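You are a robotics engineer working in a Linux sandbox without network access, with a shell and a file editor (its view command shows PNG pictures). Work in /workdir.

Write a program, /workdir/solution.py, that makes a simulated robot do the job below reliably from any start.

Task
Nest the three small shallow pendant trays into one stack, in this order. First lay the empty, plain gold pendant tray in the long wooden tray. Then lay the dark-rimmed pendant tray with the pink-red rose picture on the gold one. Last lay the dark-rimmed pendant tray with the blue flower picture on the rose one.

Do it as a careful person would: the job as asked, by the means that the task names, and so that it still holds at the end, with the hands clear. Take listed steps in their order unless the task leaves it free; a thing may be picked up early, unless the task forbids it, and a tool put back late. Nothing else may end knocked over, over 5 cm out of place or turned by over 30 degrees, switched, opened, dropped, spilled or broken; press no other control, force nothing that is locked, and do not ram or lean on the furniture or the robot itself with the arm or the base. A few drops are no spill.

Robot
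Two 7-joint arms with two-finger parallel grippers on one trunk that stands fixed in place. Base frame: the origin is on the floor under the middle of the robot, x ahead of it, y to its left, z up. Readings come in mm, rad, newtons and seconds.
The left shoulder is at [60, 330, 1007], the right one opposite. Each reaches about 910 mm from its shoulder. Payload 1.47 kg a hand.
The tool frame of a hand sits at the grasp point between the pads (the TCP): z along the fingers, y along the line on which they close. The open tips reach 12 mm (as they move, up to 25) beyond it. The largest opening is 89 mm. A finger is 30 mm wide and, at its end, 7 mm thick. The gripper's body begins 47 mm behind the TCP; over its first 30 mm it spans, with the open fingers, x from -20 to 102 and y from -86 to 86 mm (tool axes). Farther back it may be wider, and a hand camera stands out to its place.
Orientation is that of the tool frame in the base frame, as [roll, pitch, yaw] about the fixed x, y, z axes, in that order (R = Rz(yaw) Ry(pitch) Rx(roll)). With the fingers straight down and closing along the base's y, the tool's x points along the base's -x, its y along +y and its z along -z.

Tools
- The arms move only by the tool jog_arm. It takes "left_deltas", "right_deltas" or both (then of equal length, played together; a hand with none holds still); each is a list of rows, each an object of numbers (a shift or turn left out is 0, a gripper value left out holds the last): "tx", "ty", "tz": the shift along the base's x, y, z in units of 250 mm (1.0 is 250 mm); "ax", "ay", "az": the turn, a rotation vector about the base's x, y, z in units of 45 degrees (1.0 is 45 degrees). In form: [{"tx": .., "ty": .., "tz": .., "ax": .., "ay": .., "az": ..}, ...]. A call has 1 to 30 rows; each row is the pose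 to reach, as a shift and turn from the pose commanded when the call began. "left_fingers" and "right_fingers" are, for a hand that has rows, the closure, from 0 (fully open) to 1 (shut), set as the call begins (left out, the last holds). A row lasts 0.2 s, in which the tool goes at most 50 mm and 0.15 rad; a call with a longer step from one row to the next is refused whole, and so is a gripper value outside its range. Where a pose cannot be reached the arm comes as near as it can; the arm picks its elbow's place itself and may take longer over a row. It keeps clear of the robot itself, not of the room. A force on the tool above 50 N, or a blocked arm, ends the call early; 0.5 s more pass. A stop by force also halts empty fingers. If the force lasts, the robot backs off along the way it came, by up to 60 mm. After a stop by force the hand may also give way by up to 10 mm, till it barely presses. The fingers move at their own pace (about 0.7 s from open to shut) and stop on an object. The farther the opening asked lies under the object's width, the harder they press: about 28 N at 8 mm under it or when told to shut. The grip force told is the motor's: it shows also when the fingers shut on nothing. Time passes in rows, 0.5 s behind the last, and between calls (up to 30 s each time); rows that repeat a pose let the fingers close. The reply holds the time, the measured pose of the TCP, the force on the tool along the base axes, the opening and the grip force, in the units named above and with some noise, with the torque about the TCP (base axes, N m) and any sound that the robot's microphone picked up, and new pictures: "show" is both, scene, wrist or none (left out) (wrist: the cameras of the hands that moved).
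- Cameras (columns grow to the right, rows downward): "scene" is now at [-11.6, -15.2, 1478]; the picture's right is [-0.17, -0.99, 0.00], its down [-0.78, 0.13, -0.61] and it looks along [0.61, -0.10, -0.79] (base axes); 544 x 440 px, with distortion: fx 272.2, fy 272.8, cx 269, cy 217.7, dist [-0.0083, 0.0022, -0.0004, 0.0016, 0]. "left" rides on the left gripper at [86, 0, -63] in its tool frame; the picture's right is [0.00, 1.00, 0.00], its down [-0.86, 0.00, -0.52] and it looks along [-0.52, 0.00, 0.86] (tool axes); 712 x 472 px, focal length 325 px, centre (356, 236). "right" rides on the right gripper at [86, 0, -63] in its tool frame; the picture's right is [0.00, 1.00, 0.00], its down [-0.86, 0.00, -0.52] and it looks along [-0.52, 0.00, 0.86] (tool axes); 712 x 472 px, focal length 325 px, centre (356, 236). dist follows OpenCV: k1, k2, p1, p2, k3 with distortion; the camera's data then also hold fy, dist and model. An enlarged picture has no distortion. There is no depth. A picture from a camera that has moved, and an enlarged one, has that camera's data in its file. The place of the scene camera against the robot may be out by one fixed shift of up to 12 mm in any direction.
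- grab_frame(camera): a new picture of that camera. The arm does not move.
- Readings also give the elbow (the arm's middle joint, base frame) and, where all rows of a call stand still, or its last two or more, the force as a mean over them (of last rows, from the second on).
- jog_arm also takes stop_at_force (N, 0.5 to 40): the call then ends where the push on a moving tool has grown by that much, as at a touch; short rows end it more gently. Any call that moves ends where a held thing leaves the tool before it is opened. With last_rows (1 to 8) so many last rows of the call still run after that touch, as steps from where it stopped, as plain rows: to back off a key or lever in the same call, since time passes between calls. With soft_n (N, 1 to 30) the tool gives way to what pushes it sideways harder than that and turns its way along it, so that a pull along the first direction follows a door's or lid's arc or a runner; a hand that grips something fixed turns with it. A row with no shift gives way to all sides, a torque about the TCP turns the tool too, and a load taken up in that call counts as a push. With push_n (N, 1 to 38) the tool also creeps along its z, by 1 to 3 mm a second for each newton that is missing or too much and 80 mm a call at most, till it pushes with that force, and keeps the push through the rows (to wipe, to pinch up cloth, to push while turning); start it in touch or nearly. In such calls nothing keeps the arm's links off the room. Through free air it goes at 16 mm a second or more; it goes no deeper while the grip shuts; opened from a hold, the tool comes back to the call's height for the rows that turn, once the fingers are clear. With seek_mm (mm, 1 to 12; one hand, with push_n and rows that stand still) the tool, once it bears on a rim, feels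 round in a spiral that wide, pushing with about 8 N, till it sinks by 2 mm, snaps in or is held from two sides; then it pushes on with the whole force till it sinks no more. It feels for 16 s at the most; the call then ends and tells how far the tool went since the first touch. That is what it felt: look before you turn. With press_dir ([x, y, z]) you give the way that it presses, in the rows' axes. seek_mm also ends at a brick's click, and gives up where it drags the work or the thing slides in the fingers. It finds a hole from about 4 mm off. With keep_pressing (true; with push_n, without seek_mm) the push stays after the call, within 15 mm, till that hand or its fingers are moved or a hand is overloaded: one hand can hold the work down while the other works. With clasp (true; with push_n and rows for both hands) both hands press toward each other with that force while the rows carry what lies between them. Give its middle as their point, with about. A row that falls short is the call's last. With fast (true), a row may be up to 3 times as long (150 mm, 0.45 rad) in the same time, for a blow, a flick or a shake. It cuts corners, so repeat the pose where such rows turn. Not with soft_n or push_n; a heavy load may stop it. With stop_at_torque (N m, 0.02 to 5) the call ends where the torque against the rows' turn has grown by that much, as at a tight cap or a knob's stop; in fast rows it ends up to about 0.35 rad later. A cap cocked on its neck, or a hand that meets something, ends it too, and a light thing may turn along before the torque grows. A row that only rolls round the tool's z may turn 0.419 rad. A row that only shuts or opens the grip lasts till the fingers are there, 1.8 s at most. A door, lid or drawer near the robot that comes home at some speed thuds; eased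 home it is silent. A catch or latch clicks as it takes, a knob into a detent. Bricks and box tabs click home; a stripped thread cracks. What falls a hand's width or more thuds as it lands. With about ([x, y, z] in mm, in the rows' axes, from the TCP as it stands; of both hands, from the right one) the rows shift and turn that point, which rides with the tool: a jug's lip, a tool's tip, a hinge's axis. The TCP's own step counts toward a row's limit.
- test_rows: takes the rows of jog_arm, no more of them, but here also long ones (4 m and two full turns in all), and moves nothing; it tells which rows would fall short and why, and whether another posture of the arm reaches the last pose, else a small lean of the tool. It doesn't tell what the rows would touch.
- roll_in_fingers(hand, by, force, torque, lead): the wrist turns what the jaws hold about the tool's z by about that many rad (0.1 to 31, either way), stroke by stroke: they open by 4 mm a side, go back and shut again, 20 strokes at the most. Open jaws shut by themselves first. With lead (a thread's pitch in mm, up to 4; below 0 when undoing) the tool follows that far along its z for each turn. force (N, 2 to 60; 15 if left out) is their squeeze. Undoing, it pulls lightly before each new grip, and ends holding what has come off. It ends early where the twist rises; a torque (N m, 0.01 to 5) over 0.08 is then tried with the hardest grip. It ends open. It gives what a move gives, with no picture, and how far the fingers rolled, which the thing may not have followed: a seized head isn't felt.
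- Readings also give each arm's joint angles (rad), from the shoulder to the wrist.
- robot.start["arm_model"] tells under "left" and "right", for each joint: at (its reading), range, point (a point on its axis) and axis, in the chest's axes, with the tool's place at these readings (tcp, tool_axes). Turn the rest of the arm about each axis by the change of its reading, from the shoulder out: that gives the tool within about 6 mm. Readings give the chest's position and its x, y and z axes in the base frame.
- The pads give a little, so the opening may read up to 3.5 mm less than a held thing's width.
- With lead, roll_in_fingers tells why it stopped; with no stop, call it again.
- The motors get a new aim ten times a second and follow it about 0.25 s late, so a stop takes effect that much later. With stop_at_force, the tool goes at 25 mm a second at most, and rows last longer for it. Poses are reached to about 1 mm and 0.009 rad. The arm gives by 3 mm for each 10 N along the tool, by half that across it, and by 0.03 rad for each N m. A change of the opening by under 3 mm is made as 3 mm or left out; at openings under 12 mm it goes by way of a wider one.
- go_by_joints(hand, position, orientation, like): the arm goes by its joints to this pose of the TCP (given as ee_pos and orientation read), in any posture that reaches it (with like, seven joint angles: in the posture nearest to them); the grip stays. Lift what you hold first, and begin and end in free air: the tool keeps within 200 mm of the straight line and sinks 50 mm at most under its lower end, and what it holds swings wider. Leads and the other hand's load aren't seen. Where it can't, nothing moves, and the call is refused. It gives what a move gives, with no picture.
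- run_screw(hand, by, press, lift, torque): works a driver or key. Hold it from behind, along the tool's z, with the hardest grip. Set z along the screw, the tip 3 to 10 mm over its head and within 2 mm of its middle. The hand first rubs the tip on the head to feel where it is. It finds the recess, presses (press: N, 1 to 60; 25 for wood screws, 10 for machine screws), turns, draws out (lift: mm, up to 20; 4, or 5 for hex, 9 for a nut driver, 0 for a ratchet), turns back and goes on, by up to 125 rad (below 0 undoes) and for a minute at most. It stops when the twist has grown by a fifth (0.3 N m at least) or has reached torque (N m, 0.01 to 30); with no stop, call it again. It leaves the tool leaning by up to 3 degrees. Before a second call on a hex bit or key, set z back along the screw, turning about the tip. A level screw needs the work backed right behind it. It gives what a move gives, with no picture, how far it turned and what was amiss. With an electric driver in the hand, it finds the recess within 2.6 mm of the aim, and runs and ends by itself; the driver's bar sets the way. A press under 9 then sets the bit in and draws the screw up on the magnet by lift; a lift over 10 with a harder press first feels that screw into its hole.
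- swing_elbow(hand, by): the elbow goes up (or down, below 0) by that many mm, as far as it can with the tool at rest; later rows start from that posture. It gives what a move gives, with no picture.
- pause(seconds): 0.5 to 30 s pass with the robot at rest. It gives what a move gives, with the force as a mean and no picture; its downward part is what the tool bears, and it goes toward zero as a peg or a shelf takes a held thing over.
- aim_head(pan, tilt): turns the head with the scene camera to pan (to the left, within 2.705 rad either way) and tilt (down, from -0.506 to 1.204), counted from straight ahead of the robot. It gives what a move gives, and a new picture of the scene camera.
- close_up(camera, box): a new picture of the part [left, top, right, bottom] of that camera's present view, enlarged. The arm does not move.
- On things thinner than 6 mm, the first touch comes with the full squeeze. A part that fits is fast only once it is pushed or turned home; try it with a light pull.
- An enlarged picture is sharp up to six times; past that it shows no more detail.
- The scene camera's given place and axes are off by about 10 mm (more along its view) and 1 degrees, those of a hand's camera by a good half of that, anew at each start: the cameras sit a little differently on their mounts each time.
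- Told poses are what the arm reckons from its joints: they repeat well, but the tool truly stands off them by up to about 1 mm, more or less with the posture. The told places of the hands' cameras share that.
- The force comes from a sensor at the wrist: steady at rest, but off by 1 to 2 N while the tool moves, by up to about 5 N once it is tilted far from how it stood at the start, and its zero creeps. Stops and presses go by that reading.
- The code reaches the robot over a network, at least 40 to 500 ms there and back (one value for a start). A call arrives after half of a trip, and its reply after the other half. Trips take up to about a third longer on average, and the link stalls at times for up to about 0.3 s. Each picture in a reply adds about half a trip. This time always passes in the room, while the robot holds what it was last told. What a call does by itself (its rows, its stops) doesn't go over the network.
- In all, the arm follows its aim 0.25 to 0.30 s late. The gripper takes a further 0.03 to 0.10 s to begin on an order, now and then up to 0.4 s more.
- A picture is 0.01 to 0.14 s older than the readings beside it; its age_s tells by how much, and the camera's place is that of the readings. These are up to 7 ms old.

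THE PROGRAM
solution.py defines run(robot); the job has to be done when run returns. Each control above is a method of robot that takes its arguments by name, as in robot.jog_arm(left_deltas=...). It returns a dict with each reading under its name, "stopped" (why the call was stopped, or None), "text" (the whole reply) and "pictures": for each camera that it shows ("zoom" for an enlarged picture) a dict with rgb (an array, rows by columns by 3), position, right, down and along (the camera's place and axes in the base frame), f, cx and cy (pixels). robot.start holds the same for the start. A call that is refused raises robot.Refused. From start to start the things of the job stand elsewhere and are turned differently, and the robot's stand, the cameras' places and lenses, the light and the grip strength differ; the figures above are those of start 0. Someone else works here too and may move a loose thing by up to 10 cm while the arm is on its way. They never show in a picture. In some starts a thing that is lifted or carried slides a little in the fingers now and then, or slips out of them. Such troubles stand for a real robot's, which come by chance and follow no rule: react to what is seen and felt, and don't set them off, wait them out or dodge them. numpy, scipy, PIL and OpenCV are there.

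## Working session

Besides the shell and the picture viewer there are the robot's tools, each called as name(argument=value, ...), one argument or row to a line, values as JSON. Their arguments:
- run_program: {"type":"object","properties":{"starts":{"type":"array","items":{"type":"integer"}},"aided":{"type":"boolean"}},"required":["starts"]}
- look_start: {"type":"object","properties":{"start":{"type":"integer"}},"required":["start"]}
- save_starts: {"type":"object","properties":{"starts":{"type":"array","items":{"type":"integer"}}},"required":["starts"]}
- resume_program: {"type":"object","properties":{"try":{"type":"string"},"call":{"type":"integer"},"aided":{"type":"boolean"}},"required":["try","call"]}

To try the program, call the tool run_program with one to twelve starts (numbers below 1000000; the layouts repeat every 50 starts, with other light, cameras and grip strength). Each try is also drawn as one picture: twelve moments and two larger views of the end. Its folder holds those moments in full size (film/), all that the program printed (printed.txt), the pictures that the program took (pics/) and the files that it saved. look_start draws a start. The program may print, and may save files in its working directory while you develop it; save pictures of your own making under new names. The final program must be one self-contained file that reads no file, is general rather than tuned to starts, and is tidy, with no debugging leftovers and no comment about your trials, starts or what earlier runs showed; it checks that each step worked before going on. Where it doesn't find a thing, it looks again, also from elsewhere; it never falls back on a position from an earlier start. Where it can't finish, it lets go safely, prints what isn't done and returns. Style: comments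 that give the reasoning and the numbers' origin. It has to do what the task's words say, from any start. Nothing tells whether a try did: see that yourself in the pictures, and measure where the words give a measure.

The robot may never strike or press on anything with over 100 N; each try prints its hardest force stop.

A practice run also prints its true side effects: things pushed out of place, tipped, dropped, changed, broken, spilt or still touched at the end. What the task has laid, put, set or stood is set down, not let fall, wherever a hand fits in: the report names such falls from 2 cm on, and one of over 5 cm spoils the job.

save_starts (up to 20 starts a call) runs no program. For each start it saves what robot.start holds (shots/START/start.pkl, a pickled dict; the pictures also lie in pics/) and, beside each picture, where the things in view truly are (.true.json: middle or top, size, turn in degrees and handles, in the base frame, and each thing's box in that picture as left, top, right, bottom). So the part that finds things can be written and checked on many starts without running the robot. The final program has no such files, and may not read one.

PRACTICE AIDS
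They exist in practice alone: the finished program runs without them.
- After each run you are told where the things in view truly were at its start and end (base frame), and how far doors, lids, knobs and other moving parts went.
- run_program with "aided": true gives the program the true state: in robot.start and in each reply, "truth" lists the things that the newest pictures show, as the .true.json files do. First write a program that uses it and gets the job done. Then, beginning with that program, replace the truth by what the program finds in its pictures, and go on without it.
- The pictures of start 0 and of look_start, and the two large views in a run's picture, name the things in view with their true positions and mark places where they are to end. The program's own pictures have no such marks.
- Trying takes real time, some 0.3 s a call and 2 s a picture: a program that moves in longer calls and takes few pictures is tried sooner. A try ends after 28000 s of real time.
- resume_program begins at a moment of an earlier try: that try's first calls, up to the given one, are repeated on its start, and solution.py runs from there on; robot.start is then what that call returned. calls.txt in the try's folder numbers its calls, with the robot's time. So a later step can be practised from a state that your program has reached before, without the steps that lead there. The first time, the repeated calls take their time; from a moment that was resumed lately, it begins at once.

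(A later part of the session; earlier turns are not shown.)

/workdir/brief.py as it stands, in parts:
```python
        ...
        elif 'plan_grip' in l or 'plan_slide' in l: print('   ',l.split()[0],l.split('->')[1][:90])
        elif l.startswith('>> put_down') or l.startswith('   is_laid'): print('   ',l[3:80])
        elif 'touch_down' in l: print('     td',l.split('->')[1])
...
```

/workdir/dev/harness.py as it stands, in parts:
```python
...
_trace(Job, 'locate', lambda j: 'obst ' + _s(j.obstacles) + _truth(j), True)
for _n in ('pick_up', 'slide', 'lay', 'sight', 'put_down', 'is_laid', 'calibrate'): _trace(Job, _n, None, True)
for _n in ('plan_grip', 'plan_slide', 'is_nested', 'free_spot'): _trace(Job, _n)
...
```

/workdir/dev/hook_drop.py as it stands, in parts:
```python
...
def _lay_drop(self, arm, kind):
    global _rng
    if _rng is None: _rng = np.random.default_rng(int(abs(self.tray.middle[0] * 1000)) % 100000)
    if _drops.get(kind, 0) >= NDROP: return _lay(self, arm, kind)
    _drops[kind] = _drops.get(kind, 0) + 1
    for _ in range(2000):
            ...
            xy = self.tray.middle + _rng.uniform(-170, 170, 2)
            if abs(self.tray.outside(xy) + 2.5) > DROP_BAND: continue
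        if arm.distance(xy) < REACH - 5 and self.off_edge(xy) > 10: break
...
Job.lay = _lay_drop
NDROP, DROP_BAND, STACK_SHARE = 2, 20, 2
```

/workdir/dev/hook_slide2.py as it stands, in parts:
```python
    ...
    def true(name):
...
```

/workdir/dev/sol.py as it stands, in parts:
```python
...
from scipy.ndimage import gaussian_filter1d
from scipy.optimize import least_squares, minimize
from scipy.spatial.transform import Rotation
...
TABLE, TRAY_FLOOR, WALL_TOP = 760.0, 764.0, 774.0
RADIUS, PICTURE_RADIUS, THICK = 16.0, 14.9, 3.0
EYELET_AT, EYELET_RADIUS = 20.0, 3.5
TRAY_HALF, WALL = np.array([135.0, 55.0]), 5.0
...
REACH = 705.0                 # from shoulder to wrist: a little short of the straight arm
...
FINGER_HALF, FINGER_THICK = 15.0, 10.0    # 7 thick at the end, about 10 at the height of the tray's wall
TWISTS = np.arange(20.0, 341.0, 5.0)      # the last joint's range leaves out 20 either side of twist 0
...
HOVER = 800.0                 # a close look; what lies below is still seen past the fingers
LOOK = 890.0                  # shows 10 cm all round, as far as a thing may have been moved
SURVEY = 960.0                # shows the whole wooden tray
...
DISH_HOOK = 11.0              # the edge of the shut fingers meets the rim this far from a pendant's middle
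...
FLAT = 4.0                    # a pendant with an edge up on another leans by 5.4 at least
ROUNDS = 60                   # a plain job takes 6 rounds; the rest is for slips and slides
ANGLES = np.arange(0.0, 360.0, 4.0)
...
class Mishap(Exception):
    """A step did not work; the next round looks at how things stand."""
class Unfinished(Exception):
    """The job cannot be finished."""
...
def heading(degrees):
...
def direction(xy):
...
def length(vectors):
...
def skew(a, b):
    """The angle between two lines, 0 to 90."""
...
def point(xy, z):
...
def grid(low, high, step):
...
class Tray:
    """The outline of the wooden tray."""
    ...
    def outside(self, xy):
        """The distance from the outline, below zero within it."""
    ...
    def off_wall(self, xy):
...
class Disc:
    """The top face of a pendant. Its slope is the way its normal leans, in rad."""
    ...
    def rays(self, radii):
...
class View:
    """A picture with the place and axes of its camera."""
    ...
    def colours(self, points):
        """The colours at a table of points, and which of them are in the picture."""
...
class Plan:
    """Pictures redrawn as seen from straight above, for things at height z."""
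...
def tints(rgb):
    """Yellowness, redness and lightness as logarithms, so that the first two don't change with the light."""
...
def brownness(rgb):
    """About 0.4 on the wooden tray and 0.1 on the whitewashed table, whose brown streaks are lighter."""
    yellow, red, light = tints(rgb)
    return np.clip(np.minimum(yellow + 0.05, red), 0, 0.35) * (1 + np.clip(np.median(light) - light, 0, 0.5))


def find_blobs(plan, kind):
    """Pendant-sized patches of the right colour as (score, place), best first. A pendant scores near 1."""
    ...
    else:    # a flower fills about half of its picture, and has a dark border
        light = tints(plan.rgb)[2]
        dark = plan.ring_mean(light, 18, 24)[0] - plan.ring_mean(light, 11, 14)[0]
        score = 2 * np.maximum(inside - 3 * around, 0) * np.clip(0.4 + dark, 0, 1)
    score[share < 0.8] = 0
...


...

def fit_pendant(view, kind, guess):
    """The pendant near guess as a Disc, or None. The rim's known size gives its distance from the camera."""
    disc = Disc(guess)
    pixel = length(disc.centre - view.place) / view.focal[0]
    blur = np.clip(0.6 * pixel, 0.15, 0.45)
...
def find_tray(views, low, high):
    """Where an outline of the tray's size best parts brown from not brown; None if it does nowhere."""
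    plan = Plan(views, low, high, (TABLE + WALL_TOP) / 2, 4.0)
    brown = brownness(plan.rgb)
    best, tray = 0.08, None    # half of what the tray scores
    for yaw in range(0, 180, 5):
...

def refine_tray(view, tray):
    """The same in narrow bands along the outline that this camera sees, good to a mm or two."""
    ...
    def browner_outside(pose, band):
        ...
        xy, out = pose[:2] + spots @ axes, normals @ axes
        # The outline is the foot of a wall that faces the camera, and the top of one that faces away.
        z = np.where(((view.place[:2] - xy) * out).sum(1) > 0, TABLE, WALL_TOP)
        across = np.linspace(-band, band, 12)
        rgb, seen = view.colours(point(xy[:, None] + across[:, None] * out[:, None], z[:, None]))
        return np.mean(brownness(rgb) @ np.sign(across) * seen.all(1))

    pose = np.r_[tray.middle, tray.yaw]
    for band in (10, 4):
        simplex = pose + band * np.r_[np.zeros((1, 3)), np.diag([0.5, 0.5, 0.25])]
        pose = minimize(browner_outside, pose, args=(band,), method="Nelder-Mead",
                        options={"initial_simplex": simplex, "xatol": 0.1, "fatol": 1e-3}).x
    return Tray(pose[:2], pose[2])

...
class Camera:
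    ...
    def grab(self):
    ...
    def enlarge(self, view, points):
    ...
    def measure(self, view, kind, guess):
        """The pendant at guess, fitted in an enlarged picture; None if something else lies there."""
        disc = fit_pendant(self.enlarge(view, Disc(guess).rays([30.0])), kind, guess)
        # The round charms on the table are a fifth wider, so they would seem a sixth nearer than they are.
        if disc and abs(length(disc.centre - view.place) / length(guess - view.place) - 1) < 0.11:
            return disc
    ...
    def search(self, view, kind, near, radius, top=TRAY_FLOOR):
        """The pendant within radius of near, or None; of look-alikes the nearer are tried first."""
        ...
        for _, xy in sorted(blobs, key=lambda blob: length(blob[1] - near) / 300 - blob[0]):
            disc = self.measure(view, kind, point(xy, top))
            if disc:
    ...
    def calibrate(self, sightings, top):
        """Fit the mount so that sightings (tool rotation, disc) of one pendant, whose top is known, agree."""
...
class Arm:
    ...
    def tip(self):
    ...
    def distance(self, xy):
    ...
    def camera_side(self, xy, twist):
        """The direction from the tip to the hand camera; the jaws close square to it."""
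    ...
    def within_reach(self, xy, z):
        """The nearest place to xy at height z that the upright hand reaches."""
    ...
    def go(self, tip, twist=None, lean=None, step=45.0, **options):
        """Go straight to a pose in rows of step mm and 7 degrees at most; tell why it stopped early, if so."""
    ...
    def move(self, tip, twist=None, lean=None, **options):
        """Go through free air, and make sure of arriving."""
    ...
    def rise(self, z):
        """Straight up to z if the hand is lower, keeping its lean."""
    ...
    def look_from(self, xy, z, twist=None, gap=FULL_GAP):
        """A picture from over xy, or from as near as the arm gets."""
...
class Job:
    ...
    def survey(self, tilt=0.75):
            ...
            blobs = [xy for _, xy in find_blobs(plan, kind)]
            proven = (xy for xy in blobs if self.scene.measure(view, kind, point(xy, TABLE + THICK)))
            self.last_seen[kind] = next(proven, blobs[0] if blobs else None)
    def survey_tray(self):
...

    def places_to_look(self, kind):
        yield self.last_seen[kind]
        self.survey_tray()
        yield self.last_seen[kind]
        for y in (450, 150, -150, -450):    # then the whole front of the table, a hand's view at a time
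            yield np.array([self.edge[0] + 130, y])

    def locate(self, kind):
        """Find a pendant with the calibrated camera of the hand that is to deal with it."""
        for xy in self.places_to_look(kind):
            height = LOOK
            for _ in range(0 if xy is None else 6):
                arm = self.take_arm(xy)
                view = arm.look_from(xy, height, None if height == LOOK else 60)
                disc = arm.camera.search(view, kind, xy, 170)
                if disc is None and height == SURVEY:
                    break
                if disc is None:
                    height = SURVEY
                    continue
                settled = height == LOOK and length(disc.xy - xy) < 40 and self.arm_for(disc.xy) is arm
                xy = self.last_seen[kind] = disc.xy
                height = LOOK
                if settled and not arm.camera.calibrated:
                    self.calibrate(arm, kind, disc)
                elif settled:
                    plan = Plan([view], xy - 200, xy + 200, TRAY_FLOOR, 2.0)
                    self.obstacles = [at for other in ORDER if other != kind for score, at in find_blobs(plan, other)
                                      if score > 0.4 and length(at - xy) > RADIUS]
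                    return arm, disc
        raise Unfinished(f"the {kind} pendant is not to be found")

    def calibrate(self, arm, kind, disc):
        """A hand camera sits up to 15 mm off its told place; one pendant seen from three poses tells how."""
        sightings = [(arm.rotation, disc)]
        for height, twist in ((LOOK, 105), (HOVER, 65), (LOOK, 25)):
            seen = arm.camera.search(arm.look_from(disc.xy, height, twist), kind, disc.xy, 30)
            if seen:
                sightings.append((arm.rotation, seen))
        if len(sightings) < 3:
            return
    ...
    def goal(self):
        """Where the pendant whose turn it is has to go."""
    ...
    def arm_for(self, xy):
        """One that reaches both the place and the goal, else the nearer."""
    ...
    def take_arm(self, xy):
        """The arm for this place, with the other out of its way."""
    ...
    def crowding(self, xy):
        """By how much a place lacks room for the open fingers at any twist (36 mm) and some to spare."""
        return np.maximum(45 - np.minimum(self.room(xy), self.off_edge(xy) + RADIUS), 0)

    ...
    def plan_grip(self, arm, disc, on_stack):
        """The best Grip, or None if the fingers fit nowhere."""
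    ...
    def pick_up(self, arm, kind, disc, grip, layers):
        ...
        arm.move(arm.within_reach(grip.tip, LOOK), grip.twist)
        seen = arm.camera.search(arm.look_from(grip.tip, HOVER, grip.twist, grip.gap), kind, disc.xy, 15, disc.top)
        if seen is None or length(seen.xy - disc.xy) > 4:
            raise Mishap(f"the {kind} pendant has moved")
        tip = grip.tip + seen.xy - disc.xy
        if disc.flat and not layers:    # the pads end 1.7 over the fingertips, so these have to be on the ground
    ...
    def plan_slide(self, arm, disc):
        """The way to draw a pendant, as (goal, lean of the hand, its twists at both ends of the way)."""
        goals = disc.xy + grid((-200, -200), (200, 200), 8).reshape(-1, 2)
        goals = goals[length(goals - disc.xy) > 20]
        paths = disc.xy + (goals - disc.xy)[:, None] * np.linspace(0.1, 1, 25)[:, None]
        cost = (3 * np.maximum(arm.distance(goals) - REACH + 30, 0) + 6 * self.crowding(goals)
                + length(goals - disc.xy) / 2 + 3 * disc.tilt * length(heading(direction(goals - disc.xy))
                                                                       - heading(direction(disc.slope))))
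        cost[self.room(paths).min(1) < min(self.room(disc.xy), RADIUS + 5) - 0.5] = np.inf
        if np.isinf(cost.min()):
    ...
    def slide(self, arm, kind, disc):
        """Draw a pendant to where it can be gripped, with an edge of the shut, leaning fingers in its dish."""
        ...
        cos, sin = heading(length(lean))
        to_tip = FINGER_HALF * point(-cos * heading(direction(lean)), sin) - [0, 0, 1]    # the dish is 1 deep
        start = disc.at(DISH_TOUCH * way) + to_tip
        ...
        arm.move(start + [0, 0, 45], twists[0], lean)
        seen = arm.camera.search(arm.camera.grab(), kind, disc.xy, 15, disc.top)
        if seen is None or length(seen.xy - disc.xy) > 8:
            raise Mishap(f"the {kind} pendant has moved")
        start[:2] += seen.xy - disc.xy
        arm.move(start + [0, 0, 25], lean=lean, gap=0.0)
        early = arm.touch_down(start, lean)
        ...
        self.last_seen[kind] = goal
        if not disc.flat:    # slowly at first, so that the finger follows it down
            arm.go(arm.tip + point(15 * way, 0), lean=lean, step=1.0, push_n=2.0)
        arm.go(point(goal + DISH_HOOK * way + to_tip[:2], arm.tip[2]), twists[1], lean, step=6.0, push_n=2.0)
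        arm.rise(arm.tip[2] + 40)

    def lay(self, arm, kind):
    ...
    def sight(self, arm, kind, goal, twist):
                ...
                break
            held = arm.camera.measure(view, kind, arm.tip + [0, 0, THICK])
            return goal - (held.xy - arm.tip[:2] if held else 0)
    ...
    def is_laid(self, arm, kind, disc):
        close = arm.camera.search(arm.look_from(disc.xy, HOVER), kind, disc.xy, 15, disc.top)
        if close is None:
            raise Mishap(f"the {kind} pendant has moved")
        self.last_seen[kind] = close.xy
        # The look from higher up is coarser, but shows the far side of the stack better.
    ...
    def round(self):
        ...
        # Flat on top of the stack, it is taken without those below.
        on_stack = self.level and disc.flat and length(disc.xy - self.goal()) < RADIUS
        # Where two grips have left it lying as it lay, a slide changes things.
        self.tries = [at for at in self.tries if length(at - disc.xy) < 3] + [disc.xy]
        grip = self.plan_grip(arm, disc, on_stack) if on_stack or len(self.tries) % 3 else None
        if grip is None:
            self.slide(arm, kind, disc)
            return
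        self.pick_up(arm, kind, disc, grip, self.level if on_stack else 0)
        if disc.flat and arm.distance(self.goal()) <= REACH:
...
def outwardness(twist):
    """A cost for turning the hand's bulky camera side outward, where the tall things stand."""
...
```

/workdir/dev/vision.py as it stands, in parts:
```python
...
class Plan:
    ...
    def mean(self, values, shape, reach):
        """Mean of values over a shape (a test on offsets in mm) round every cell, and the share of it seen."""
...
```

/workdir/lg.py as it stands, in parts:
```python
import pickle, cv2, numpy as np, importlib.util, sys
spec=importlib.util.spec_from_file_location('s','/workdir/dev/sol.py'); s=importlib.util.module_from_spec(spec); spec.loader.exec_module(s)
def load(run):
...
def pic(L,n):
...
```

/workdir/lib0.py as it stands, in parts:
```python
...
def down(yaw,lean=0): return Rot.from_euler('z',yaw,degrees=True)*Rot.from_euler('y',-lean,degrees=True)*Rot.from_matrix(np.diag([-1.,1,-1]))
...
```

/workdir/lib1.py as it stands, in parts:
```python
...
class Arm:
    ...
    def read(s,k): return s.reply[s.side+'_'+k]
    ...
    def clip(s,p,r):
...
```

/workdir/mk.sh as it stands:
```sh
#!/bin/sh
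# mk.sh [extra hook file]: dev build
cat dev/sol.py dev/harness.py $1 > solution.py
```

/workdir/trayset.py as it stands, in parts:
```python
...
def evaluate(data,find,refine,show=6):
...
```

```bash
cd /workdir && time python trayset.py 010 011
```

```text
66 rms [4.  1.7 0.5 3.1 2.3] max [18.3  4.3  1.1  8.5  4.2]
[18.3  3.2  0.3  7.1 -0.5] ('011_start8', 109)
[17.9  0.5  0.6  7.  -0.8] ('011_start8', 384)
[-6.8 -2.5  0.2  1.  -1. ] ('011_start4', 308)
[-5.3 -4.3 -0.3  1.  -1. ] ('011_start4', 239)
[-4.1 -3.1 -0.3  1.1  3. ] ('011_start4', 271)
[-4.2 -3.   0.4  1.4  2.9] ('011_start4', 61)
[-3.8 -2.9 -0.2  1.1  3. ] ('011_start4', 328)
[-3.4 -3.2  0.6 -2.9  3.1] ('011_start4', 186)
[-3.8  2.5  0.3  3.1 -0.8] ('010_start8', 113)
[ 4.   2.   0.3 -0.9 -1.1] ('011_start8', 224)
real	0m23.009s
user	0m22.807s
sys	0m0.348s
```

```bash
cd /workdir && cat > /tmp/v.py <<'E'
import sys; sys.path.insert(0,'/workdir')
import pickle, numpy as np, cv2, lg
s=lg.s
data=pickle.load(open('trayset.pkl','rb'))
rows=[]
for key in [('011_start8',109),('011_start8',384),('011_start4',308),('011_start18',200)]:
    run,n,p,xy,yaw=next(d for d in data if d[:2]==key)
    v=s.View(p); T=s.Tray(xy,yaw)
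    g=s.grid((-100,-190),(100,190),1.0)[...,::-1]@T.axes+T.middle
    rgb,seen=v.colours(s.point(g,767.))
    b=s.brownness(rgb); y,r,l=s.tints(rgb)
    im=np.hstack([rgb,np.repeat(b[...,None],3,2)*500,np.repeat((l-l.min())[...,None],3,2)*90]).clip(0,255).astype(np.uint8)
    rows.append(im)
cv2.imwrite('/tmp/s.png',np.vstack(rows)[...,::-1])
E
python /tmp/v.py
```

```text
(no output)
```

View /tmp/s.png

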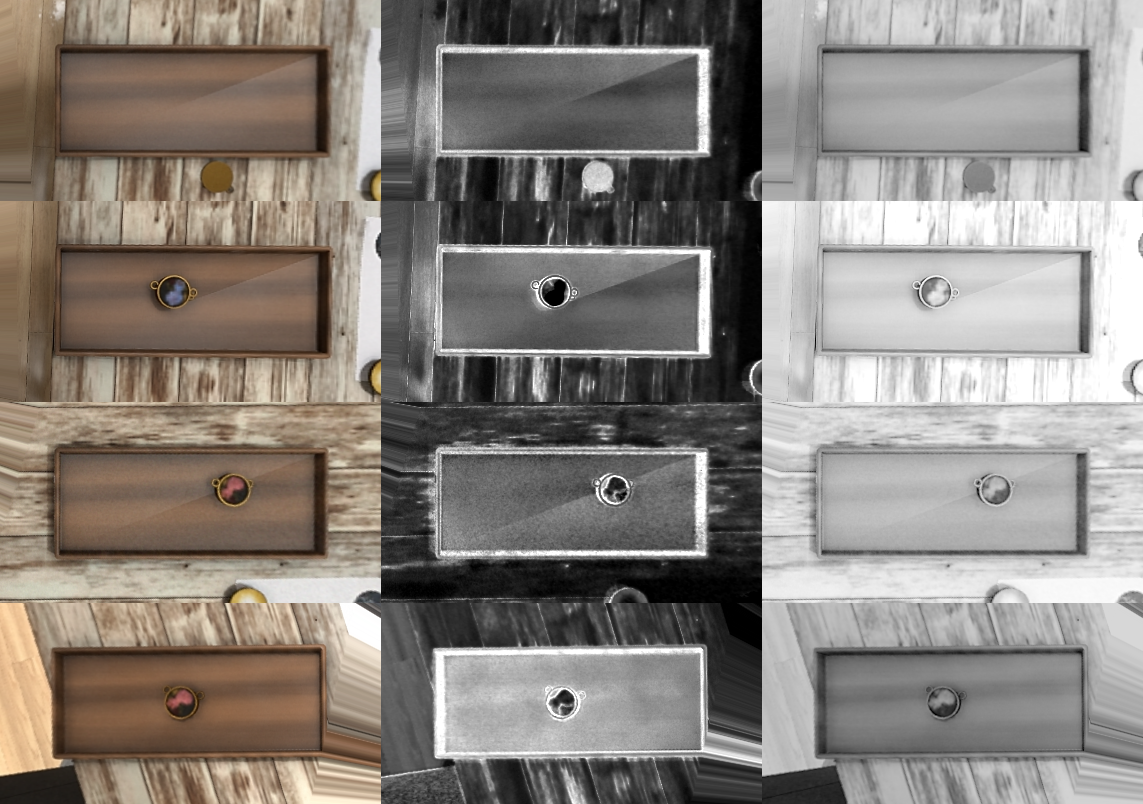

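```bash
cd /workdir && cat > /tmp/v.py <<'E'
import sys; sys.path.insert(0,'/workdir')
import pickle, numpy as np, cv2, lg
s=lg.s
data=pickle.load(open('trayset.pkl','rb'))
import scipy.optimize as so
def mini(f,x,args,**k):
    r=so.minimize(f,x,args=args,**k); print(args,x.round(1),'->',r.x.round(1),round(r.fun,3), [round(f(np.r_[xy[0]+d,xy[1],x[2]],*args),2) for d in range(-12,25,3)]); return r
s.minimize=mini
for key in [('011_start8',109),('011_start8',384)]:
    run,n,p,xy,yaw=next(d for d in data if d[:2]==key)
    v=s.View(p); near=np.array(xy)+[7,-5]; print(xy,yaw,v.place)
    s.refine_tray(v,s.find_tray([v],near-280,near+280))
E
python /tmp/v.py
```

```text
[600.0, -29.0] -4.0 [ 458.80336675    1.57199815 1034.72677285]
(10,) [607. -30. 175.] -> [617.5 -28.2 176.6] -0.801 [np.float64(-0.55), np.float64(-0.76), np.float64(-0.96), np.float64(-1.02), np.float64(-0.93), np.float64(-0.78), np.float64(-0.64), np.float64(-0.63), np.float64(-0.67), np.float64(-0.71), np.float64(-0.74), np.float64(-0.74), np.float64(-0.73)]
(4,) [617.5 -28.2 176.6] -> [618.4 -27.  176.3] -0.704 [np.float64(-0.31), np.float64(-0.43), np.float64(-0.63), np.float64(-0.7), np.float64(-0.59), np.float64(-0.45), np.float64(-0.36), np.float64(-0.44), np.float64(-0.54), np.float64(-0.56), np.float64(-0.58), np.float64(-0.59), np.float64(-0.61)]
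[605.0, -25.0] -2.0 [ 454.39749577  -20.84462677 1055.39377244]
(10,) [612. -26.   0.] -> [623.1 -25.7  -1.5] -0.946 [np.float64(-0.64), np.float64(-0.83), np.float64(-1.01), np.float64(-1.17), np.float64(-1.09), np.float64(-0.96), np.float64(-0.79), np.float64(-0.74), np.float64(-0.77), np.float64(-0.8), np.float64(-0.83), np.float64(-0.83), np.float64(-0.83)]
(4,) [623.1 -25.7  -1.5] -> [622.9 -25.1  -1.4] -0.702 [np.float64(-0.5), np.float64(-0.62), np.float64(-0.74), np.float64(-0.97), np.float64(-0.89), np.float64(-0.72), np.float64(-0.58), np.float64(-0.63), np.float64(-0.71), np.float64(-0.7), np.float64(-0.69), np.float64(-0.68), np.float64(-0.68)]
```

```bash
cd /workdir && python - <<'E'
s=open('dev/sol.py').read()
def rep(a,b):
    global s
    assert s.count(a)==1,(s.count(a),a)
    s=s.replace(a,b)
rep('''    for band in (10, 4):
        simplex = pose + band * np.r_[np.zeros((1, 3)), np.diag([0.5, 0.5, 0.25])]
        pose = minimize(browner_outside, pose, args=(band,), method="Nelder-Mead",
                        options={"initial_simplex": simplex, "xatol": 0.1, "fatol": 1e-3}).x
''','''    for band, step in ((10, 4.0), (4, 1.0), (3, 0.5)):    # a quarter of a degree moves the ends by 0.6 mm
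        poses = pose + step * grid((-3, -3, -3), (3, 3, 3), 1).reshape(-1, 3) * [1, 1, 0.25]
        pose = min(poses, key=lambda pose: browner_outside(pose, band))
''')
rep('import least_squares, minimize','import least_squares')
open('dev/sol.py','w').write(s)
E
cat > /tmp/v.py <<'E'
import sys; sys.path.insert(0,'/workdir')
import pickle, trayset, lg
trayset.evaluate(pickle.load(open('trayset.pkl','rb')), lg.s.find_tray, lg.s.refine_tray)
E
time python /tmp/v.py
```

```text
66 rms [2.8 1.9 0.5 3.1 2.3] max [7.6 4.9 1.  8.5 4.2]
[-7.1 -3.4 -0.1  1.  -1. ] ('011_start4', 308)
[-6.1 -4.9 -0.1  1.  -1. ] ('011_start4', 239)
[-7.6  0.1 -0.1  2.6 -3.4] ('011_start9', 401)
[-5.1  3.2 -0.8 -1.4 -2.8] ('011_start9', 360)
[-4.7  3.2  0.5  3.1 -0.8] ('010_start8', 113)
[-4.6 -3.4 -0.1  1.1  3. ] ('011_start4', 271)
real	0m48.710s
user	0m48.510s
sys	0m0.110s
```

```bash
cd /workdir && cat > /tmp/v.py <<'E'
import sys; sys.path.insert(0,'/workdir')
import pickle, trayset, lg, numpy as np, inspect
from multiprocessing import Pool
s=lg.s
data=pickle.load(open('trayset.pkl','rb'))
src=inspect.getsource(s.refine_tray)
def variant(a):
    stages,feat=a
    t=src.replace('((10, 4.0), (4, 1.0), (3, 0.5))',stages).replace('brownness(rgb) @',feat+' @')
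    g=dict(vars(s)); exec(t,g)
    import io,contextlib
    b=io.StringIO()
    with contextlib.redirect_stdout(b): trayset.evaluate(data,s.find_tray,g['refine_tray'],2)
    return str(a)+'\n'+b.getvalue()
V=[(st,f) for st in ('((10, 4.0), (3, 2.0), (2, 0.5))','((8, 3.0), (2.5, 1.0))') for f in ('brownness(rgb)','(-tints(rgb)[2])','(brownness(rgb)-0.3*tints(rgb)[2])')]
with Pool(6) as p:
    for r in p.map(variant,V): print(r)
E
nproc; time OMP_NUM_THREADS=1 python /tmp/v.py
```

```text
2
('((10, 4.0), (3, 2.0), (2, 0.5))', 'brownness(rgb)')
66 rms [3.3 2.2 0.4 3.1 2.3] max [7.6 4.9 1.1 8.5 4.2]
[-7.1 -3.9  0.1  1.  -1. ] ('011_start4', 308)
[-6.1 -4.9 -0.1  1.  -1. ] ('011_start4', 239)

('((10, 4.0), (3, 2.0), (2, 0.5))', '(-tints(rgb)[2])')
66 rms [4.1 4.2 0.6 3.1 2.3] max [7.6 6.4 2.1 8.5 4.2]
[-7.6 -3.9  0.   1.  -1. ] ('011_start4', 308)
[-5.6 -6.4  0.8 -0.9 -1.1] ('011_start8', 76)

('((10, 4.0), (3, 2.0), (2, 0.5))', '(brownness(rgb)-0.3*tints(rgb)[2])')
66 rms [3.6 3.3 0.5 3.1 2.3] max [7.8 5.9 1.1 8.5 4.2]
[-7.6 -3.9  0.1  1.  -1. ] ('011_start4', 308)
[ 7.8 -2.5 -0.2  1.4  2.9] ('011_start4', 26)

('((8, 3.0), (2.5, 1.0))', 'brownness(rgb)')
66 rms [2.7 2.1 0.4 3.1 2.3] max [7.1 4.9 0.8 8.5 4.2]
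[-7.1 -3.9  0.   1.  -1. ] ('011_start4', 308)
[-6.1 -4.9  0.   1.  -1. ] ('011_start4', 239)

('((8, 3.0), (2.5, 1.0))', '(-tints(rgb)[2])')
66 rms [3.7 4.1 0.5 3.1 2.3] max [7.1 6.3 1.  8.5 4.2]
[ 6.6  5.5  0.  -0.9 -1.1] ('011_start8', 131)
[-7.1 -3.9  0.   1.  -1. ] ('011_start4', 308)

('((8, 3.0), (2.5, 1.0))', '(brownness(rgb)-0.3*tints(rgb)[2])')
66 rms [3.1 3.1 0.5 3.1 2.3] max [7.1 6.1 1.  8.5 4.2]
[-7.1 -3.9  0.   1.  -1. ] ('011_start4', 308)
[-6.1 -4.9  0.   1.  -1. ] ('011_start4', 239)

real	2m8.677s
user	4m12.742s
sys	0m0.291s
```

```bash
cd /workdir && cat > /tmp/v.py <<'E'
import sys; sys.path.insert(0,'/workdir')
import pickle, trayset, lg, numpy as np, json, glob
s=lg.s
data=pickle.load(open('trayset.pkl','rb'))
for f in glob.glob('shots/8/**/*scene*.true.json',recursive=True):
    j=json.load(open(f)); print([t for t in (j if isinstance(j,list) else j.get('things',[])) if 'tray' in t['name'] and 'pend' not in t['name']])
rows=[]
for run,n,p,xy,yaw in data[::2]:
    v=s.View(p); T=s.Tray(xy,yaw); res=[]
    for ax in (0,1):
        for sg in (1,-1):
            nrm=sg*T.axes[ax]; al=T.axes[1-ax]; half=s.TRAY_HALF[1-ax]-8
            base=T.middle+nrm*s.TRAY_HALF[ax]+np.arange(-half,half,2.)[:,None]*al
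            facing=(v.place[:2]-base.mean(0))@nrm
            z=s.TABLE if facing>0 else s.WALL_TOP
            off=np.arange(-10,10.1,0.25)
            rgb,seen=v.colours(s.point(base[:,None]+off[:,None]*nrm,z))
            if seen.mean()<.9: res.append((np.nan,facing)); continue
            prof=np.median(s.tints(rgb)[2],0); g=prof[8:]-prof[:-8]
            res.append((off[4:-4][g.argmax()],facing))
    rows.append((res[0][0]+res[1][0],res[2][0]+res[3][0]))
    print(run,n,' '.join('%5.1f(%4.0f)'%r for r in res))
print(np.nanmedian(rows,0))
E
python /tmp/v.py
```

```text
[{'name': 'work tray', 'top': [600.0, -29.0, 764.0], 'size': [260.0, 100.0], 'yaw': -4.0}, {'name': 'wooden work tray', 'centre': [600.0, -29.0, 767.0], 'size': [270.0, 110.0, 14.0], 'yaw': -4.0, 'tilt': 0, 'foot_top_z': [760.0, 774.0], 'box': [258, 169, 285, 218]}]
010_start0 27  -4.5(-165)  -4.8(-105)  -2.2(  99)  -3.5(-209)
010_start0 76  -2.5(-270)  -3.5(   0)  -5.0( -19)  -4.5( -91)
010_start0 175  -6.5(   7)  -1.0(-277)  -5.0( -58)  -3.2( -52)
010_start8 42  -5.5(-215)   1.0( -55)  -4.5(-184)  -1.0(  74)
010_start8 113  -5.5(-273)  -4.5(   3)  -3.8( -24)  -4.5( -86)
011_start18 26  -3.5(-225)  -5.5( -45)  -5.5(-124)  -4.0(  14)
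011_start18 59  -3.2(-155)  -2.5(-115)   4.8(  83)  -4.0(-193)
011_start18 105  -3.0(-272)  -6.5(   2)  -5.5( -29)  -3.5( -81)
011_start18 144  -7.0(-263)  -3.8(  -7)  -6.0( -59)  -3.5( -51)
011_start18 200   nan( -21)  -3.0(-249)  -5.5( -26)  -4.2( -84)
011_start18 262  -4.2(-225)  -5.0( -45)  -5.2(-157)  -5.8(  47)
011_start4 26  -3.8( -20)  -7.5(-250)  -3.0(-146)   3.0(  36)
011_start4 76  -3.5( -11)  -7.8(-259)  -2.8(-130)   3.2(  20)
011_start4 162  -4.0( -94)  -1.0(-176)  -4.8(-194)   3.5(  84)
011_start4 219  -6.2(  34)  -5.8(-304)  -3.8(-104)  -5.2(  -6)
011_start4 271  -5.2(-139)  -4.5(-131)  -4.5(-200)   4.0(  90)
011_start4 328  -4.5(-125)  -4.5(-145)  -4.2(-199)   3.8(  89)
011_start4 399  -4.8(  -0)  -5.2(-270)  -3.5( -97)  -5.8( -13)
011_start8 42  -5.0(-209)   0.5( -61)  -5.5(-181)  -0.5(  71)
011_start8 67  -4.0(-147)  -4.2(-123)  -4.8(-201)  -0.8(  91)
011_start8 109  -5.8(-278)  -4.2(   8)  -3.5( -34)  -4.8( -76)
011_start8 150  -4.8(-241)   0.5( -29)  -5.0(-142)  -0.2(  32)
011_start8 224  -3.0(  -8)  -7.2(-262)  -4.0( -22)  -5.0( -88)
011_start8 276  -5.0( -49)  -0.8(-221)  -5.5(-174)  -0.5(  64)
011_start8 356  -4.2(-281)  -4.5(  11)  -5.0( -79)  -4.5( -31)
011_start9 26  -6.8(-226)  -2.5( -44)  -6.8(  24)  -3.8(-134)
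011_start9 74  -3.2(-232)   1.8( -38)  -7.8(  33)  -3.2(-143)
011_start9 115  -7.2(-108)  -0.8(-162)   0.5(  76)  -6.0(-186)
011_start9 145  -6.8( -98)  -0.8(-172)   5.5(  75)  -5.5(-185)
011_start9 204  -7.2(-256)  -4.0( -14)  -6.2(   3)  -3.5(-113)
011_start9 295   nan( -25)  -3.5(-245)  -5.8( -18)  -3.2( -92)
011_start9 329  -3.5(-262)  -3.2(  -8)  -7.0( -77)  -2.2( -33)
011_start9 360  -6.5(-153)  -2.8(-117)   3.5(  69)  -4.0(-179)
[-9.   -8.25]
```

```bash
cd /workdir && cat > /tmp/v.py <<'E'
import sys; sys.path.insert(0,'/workdir')
import pickle, trayset, lg, numpy as np, inspect
from multiprocessing import Pool
s=lg.s
data=pickle.load(open('trayset.pkl','rb'))
src=inspect.getsource(s.refine_tray)
cache={}
def find(v,lo,hi):
    k=tuple(v[0].place)
    if k not in cache: cache[k]=s.find_tray(v,lo,hi)
    return cache[k]
def hue(rgb,top):
    y,r,_=s.tints(rgb); return np.clip(np.minimum(y+0.05,r),0,top)
def variant(a):
    stages,feat,z=a
    t=src.replace('((10, 4.0), (4, 1.0), (3, 0.5))',stages).replace('brownness(rgb) @',feat+' @').replace('TABLE, WALL_TOP)','TABLE, %s)'%z)
    g=dict(vars(s),hue=hue); exec(t,g)
    import io,contextlib
    b=io.StringIO()
    with contextlib.redirect_stdout(b): trayset.evaluate(data,find,g['refine_tray'],1)
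    return str(a)+'\n'+b.getvalue()
V=[(st,f,z) for st in ('((8, 3.0), (4, 1.0))',) for f in ('brownness(rgb)','hue(rgb,0.35)','hue(rgb,0.25)') for z in (774,772)]
with Pool(2) as p:
    for r in p.map(variant,V): print(r,end='')
E
time OMP_NUM_THREADS=1 python /tmp/v.py
```

```text
('((8, 3.0), (4, 1.0))', 'brownness(rgb)', 774)
66 rms [2.5 1.7 0.5 3.1 2.3] max [7.1 3.9 1.  8.5 4.2]
[-7.1 -2.9  0.   1.  -1. ] ('011_start4', 308)
('((8, 3.0), (4, 1.0))', 'brownness(rgb)', 772)
66 rms [1.9 1.2 0.5 3.1 2.3] max [5.  2.9 1.  8.5 4.2]
[-5.  -1.9  0.2  1.  -1. ] ('011_start4', 308)
('((8, 3.0), (4, 1.0))', 'hue(rgb,0.35)', 774)
66 rms [1.9 1.  0.6 3.1 2.3] max [6.  2.7 1.5 8.5 4.2]
[-6.  -0.9  0.   1.  -1. ] ('011_start4', 308)
('((8, 3.0), (4, 1.0))', 'hue(rgb,0.35)', 772)
66 rms [1.5 1.1 0.5 3.1 2.3] max [4.  2.2 1.  8.5 4.2]
[-4.  -0.9 -0.5  1.  -1. ] ('011_start4', 239)
('((8, 3.0), (4, 1.0))', 'hue(rgb,0.25)', 774)
66 rms [1.7 1.  0.6 3.1 2.3] max [6.  2.7 1.2 8.5 4.2]
[-6.  -0.9  0.2  1.  -1. ] ('011_start4', 308)
('((8, 3.0), (4, 1.0))', 'hue(rgb,0.25)', 772)
66 rms [1.4 1.2 0.5 3.1 2.3] max [3.1 2.2 1.  8.5 4.2]
[-2.8  1.4 -0.5 -0.9  1.1] ('011_start9', 129)
real	1m10.163s
user	2m18.623s
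sys	0m0.147s
```

```bash
cd /workdir && python - <<'E'
s=open('dev/sol.py').read()
def rep(a,b):
    global s
    assert s.count(a)==1,(s.count(a),a)
    s=s.replace(a,b)
rep('''    """About 0.4 on the wooden tray and 0.1 on the whitewashed table, whose brown streaks are lighter."""
    yellow, red, light = tints(rgb)
    return np.clip(np.minimum(yellow + 0.05, red), 0, 0.35) * (1 + np.clip(np.median(light) - light, 0, 0.5))
''','''    """About 0.3 on the wooden tray and 0.1 on the whitewashed table."""
    yellow, red, _ = tints(rgb)
    return np.clip(np.minimum(yellow + 0.05, red), 0, 0.35)
''')
rep('''    brown = brownness(plan.rgb)
''','''    light = tints(plan.rgb)[2]
    brown = brownness(plan.rgb) * (1 + np.clip(np.median(light) - light, 0, 0.5))    # brown streaks are lighter
''')
rep('''and the top of one that faces away.
        z = np.where(((view.place[:2] - xy) * out).sum(1) > 0, TABLE, WALL_TOP)''','''and the rounded top of one that faces away.
        z = np.where(((view.place[:2] - xy) * out).sum(1) > 0, TABLE, WALL_TOP - 2)''')
rep('((10, 4.0), (4, 1.0), (3, 0.5))','((8, 3.0), (4, 1.0))')
rep('''def fit_pendant(view, kind, guess):
    """The pendant near guess as a Disc, or None. The rim's known size gives its distance from the camera."""
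    disc = Disc(guess)
''','''def fit_pendant(view, kind, disc):
    """The pendant that lies about as disc does, or None. The rim's known size gives its distance."""
''')
rep('''        """The pendant at guess, fitted in an enlarged picture; None if something else lies there."""
        disc = fit_pendant(self.enlarge(view, Disc(guess).rays([30.0])), kind, guess)
''','''        """The pendant that lies about as guess does, fitted in an enlarged picture; else None."""
        disc = fit_pendant(self.enlarge(view, Disc(guess.centre).rays([30.0])), kind, guess)
''')
rep('length(guess - view.place) - 1)','length(guess.centre - view.place) - 1)')
rep('self.measure(view, kind, point(xy, top))','self.measure(view, kind, Disc(point(xy, top)))')
rep('self.scene.measure(view, kind, point(xy, TABLE + THICK))','self.scene.measure(view, kind, Disc(point(xy, TABLE + THICK)))')
rep('arm.camera.measure(view, kind, arm.tip + [0, 0, THICK])','arm.camera.measure(view, kind, Disc(arm.tip + [0, 0, THICK]))')

a=s.index('    def places_to_look('); b=s.index('    def calibrate(self, arm')
s=s[:a]+'''    def places_to_look(self, kind):
        if self.last_seen[kind] is not None:
            yield self.last_seen[kind]
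        self.survey_tray()
        if self.last_seen[kind] is not None:
            yield self.last_seen[kind]
        for y in (450, 150, -150, -450):    # then the whole front of the table, a hand's view at a time
            yield np.array([self.edge[0] + 130, y])

    def locate(self, kind):
        """Find a pendant with the calibrated camera of the hand that is to deal with it."""
        for xy in self.places_to_look(kind):
            # It may lie farther off, or lean so that it shows only from another side.
            outlook, other_outlooks = (LOOK, None), [(SURVEY, 60), (LOOK, 180), (LOOK, 290)]
            for _ in range(10):
                arm = self.take_arm(xy)
                view = arm.look_from(xy, *outlook)
                disc = arm.camera.search(view, kind, xy, 170)
                if disc is None:
                    if not other_outlooks:
                        break
                    outlook = other_outlooks.pop(0)
                    continue
                settled = outlook[0] == LOOK and length(disc.xy - xy) < 40 and self.arm_for(disc.xy) is arm
                xy = self.last_seen[kind] = disc.xy
                outlook = LOOK, None
                if settled and not arm.camera.calibrated:
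                    self.calibrate(arm, kind, disc)
                elif settled:
                    self.note_obstacles(view, kind, xy)
                    return arm, disc
        raise Unfinished(f"the {kind} pendant is not to be found")

    def note_obstacles(self, view, kind, xy):
        plan = Plan([view], xy - 200, xy + 200, TRAY_FLOOR, 2.0)
        self.obstacles = [at for other in ORDER if other != kind for score, at in find_blobs(plan, other)
                          if score > 0.4 and length(at - xy) > RADIUS]
        if self.level and length(self.goal() - xy) > RADIUS / 2:    # the stack may be half hidden
            self.obstacles.append(self.goal())

    def see_again(self, arm, view, kind, disc):
        """A closer look at a pendant, which also tells that nobody has moved it meanwhile."""
        seen = arm.camera.measure(view, kind, disc)
        if seen is None or length(seen.xy - disc.xy) > 6:
            raise Mishap(f"the {kind} pendant is not where it was seen")
        return seen

'''+s[b:]
rep('''        seen = arm.camera.search(arm.look_from(grip.tip, HOVER, grip.twist, grip.gap), kind, disc.xy, 15, disc.top)
        if seen is None or length(seen.xy - disc.xy) > 4:
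            raise Mishap(f"the {kind} pendant has moved")
''','''        seen = self.see_again(arm, arm.look_from(grip.tip, HOVER, grip.twist, grip.gap), kind, disc)
''')
rep('''        close = arm.camera.search(arm.look_from(disc.xy, HOVER), kind, disc.xy, 15, disc.top)
        if close is None:
            raise Mishap(f"the {kind} pendant has moved")
''','''        close = self.see_again(arm, arm.look_from(disc.xy, HOVER), kind, disc)
''')
rep('''        seen = arm.camera.search(arm.camera.grab(), kind, disc.xy, 15, disc.top)
        if seen is None or length(seen.xy - disc.xy) > 8:
            raise Mishap(f"the {kind} pendant has moved")
        start[:2] += seen.xy - disc.xy
''','''        start[:2] += self.see_again(arm, arm.camera.grab(), kind, disc).xy - disc.xy
''')
rep('''        cost = (3 * np.maximum(arm.distance(goals) - REACH + 30, 0) + 6 * self.crowding(goals)
                + length(goals - disc.xy) / 2 + 3 * disc.tilt * length(heading(direction(goals - disc.xy))
                                                                       - heading(direction(disc.slope))))
''','''        reach = REACH if arm.distance(disc.xy) < REACH else REACH - 30
        uphill = length(heading(direction(goals - disc.xy)) - heading(direction(disc.slope)))
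        cost = (3 * np.maximum(arm.distance(goals) - reach, 0) + 6 * self.crowding(goals) + length(goals - disc.xy)
                + 3 * disc.tilt * uphill)
''')
rep("goals = disc.xy + grid((-200, -200), (200, 200), 8).reshape(-1, 2)\n        goals = goals[length(goals - disc.xy) > 20]",
    "goals = disc.xy + grid((-200, -200), (200, 200), 4).reshape(-1, 2)\n        goals = goals[length(goals - disc.xy) > 15]")
rep(''' - [0, 0, 1]    # the dish is 1 deep''','')
rep('''        if not disc.flat:    # slowly at first, so that the finger follows it down
            arm.go(arm.tip + point(15 * way, 0), lean=lean, step=1.0, push_n=2.0)
        arm.go(point(goal + DISH_HOOK * way + to_tip[:2], arm.tip[2]), twists[1], lean, step=6.0, push_n=2.0)
        arm.rise(arm.tip[2] + 40)
''','''        # The rim is only 0.5 high and needs a steady push; from about 5 N the light wooden tray would come along.
        # A leaning pendant is drawn slowly, so that the push can follow it down.
        arm.go(point(goal + DISH_HOOK * way + to_tip[:2], arm.tip[2]), twists[1], lean,
               step=3.0 if disc.flat else 1.5, push_n=2.0, press_dir=[0, 0, -1])
        arm.rise(arm.tip[2] + 40)

    def nudge(self, arm, kind, disc):
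        """Push a steep pendant off the wall or the stack, with shut fingers that pass just over that."""
        way = direction(disc.slope)
        # From behind the eyelet, till the fingers' face is past where the pendant's middle was.
        start, end = disc.xy - np.outer([EYELET_AT + EYELET_RADIUS + 5 + FINGER_THICK, 3], heading(way))
        over_wall = self.tray.off_wall(np.linspace(start, end, 20)).min() < FINGER_HALF + 5
        height = (WALL_TOP if over_wall else TRAY_FLOOR + self.level * THICK) + 0.5    # shut, the tips are 1 short
        twist = TWISTS[np.argmin(skew(arm.camera_side(start, TWISTS), way + 90) + outwardness(TWISTS))]
        arm.move(arm.within_reach(start, LOOK), twist)
        arm.move(point(start, HOVER), gap=0.0)
        arm.move(point(start, height), step=3.0, stop_at_force=2.0)
        self.set_down -= set(ORDER[self.level:])
        arm.go(point(end, height), step=2.0, stop_at_force=2.0)
''')
rep('''        on_stack = self.level and disc.flat and length(disc.xy - self.goal()) < RADIUS
        # Where two grips have left it lying as it lay, a slide changes things.
        self.tries = [at for at in self.tries if length(at - disc.xy) < 3] + [disc.xy]
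        grip = self.plan_grip(arm, disc, on_stack) if on_stack or len(self.tries) % 3 else None
        if grip is None:
            self.slide(arm, kind, disc)
            return
''','''        on_stack = (self.level > 0 and disc.flat and length(disc.xy - self.goal()) < RADIUS
                    and disc.top > TRAY_FLOOR + 1.5 * THICK)
        # What has left a pendant lying as it lay is not tried for ever: grips take turns with other means.
        self.tries = [at for at in self.tries if length(at - disc.xy) < 3] + [disc.xy]
        grip = self.plan_grip(arm, disc, on_stack) if len(self.tries) % 3 else None
        if grip is None:
            loosen = self.nudge if disc.tilt > STEEP and len(self.tries) % 2 else self.slide
            loosen(arm, kind, disc)
            return
''')
rep('''ROUNDS = 60 ''','''STEEP = 16.0                  # on a steeper one a finger slips instead of drawing it
ROUNDS = 60 ''')
rep("np.maximum(45 - np.minimum","np.maximum(42 - np.minimum")
open('dev/sol.py','w').write(s)
E
sed -i "s/'pick_up', 'slide',/'pick_up', 'slide', 'nudge',/" dev/harness.py
sed -i "s/elif l.startswith('>> put_down')/elif l.startswith('>> put_down') or l.startswith('>> nudge')/" brief.py
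cat > /tmp/v.py <<'E'
import sys; sys.path.insert(0,'/workdir')
import lg, numpy as np
s=lg.s
for run,n0,n1,c in (('011_start8',56,62,[639.6,35.8,769.3]),('011_start18',57,63,[705.9,-69.8,767.5])):
    L=lg.load(run)
    v0=s.View(lg.pic(L,n0)); v1=s.View(lg.pic(L,n1))
    def hit(v,z=769):
        d=v.axes[2]+((v.size/2-v.middle)/v.focal)@v.axes[:2]; return v.place+d*(z-v.place[2])/d[2]
    d=s.fit_pendant(v0,s.GOLD,s.Disc(hit(v0))); print(d.centre,d.tilt)
    e=s.fit_pendant(v1,s.GOLD,s.Disc(hit(v1,d.top),d.slope)); print(e and (e.centre,e.tilt))
E
python /tmp/v.py
```

```text
[644.62549101  43.70161364 762.56380786] 32.026238422195746
None
[703.79346436 -74.98008551 769.8332889 ] 27.507466883472173
None
```

```bash
cd /workdir && python - <<'E'
s=open('dev/sol.py').read()
def rep(a,b):
    global s
    assert s.count(a)==1,(s.count(a),a)
    s=s.replace(a,b)
rep('''        seen = arm.camera.measure(view, kind, disc)
        if seen is None or''','''        seen = arm.camera.measure(view, kind, disc)
        if seen is None and disc.tilt > STEEP:    # from close by, that may be seen edge on
            return disc
        if seen is None or''')
open('dev/sol.py','w').write(s)
E
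sed -i 's/NDROP, DROP_BAND, STACK_SHARE = 2, 20, 2/NDROP, DROP_BAND, STACK_SHARE = 3, 18, 1.5/' dev/hook_drop.py
python - <<'E'
s=open('/workdir/dev/hook_drop.py').read()
s=s.replace("if abs(self.tray.outside(xy) + 2.5) > DROP_BAND: continue","if not -2.5 - DROP_BAND < self.tray.outside(xy) < 3: continue")
open('/workdir/dev/hook_drop.py','w').write(s)
E
./mk.sh dev/hook_drop.py; python -c "import solution"
```

```text
(no output)
```

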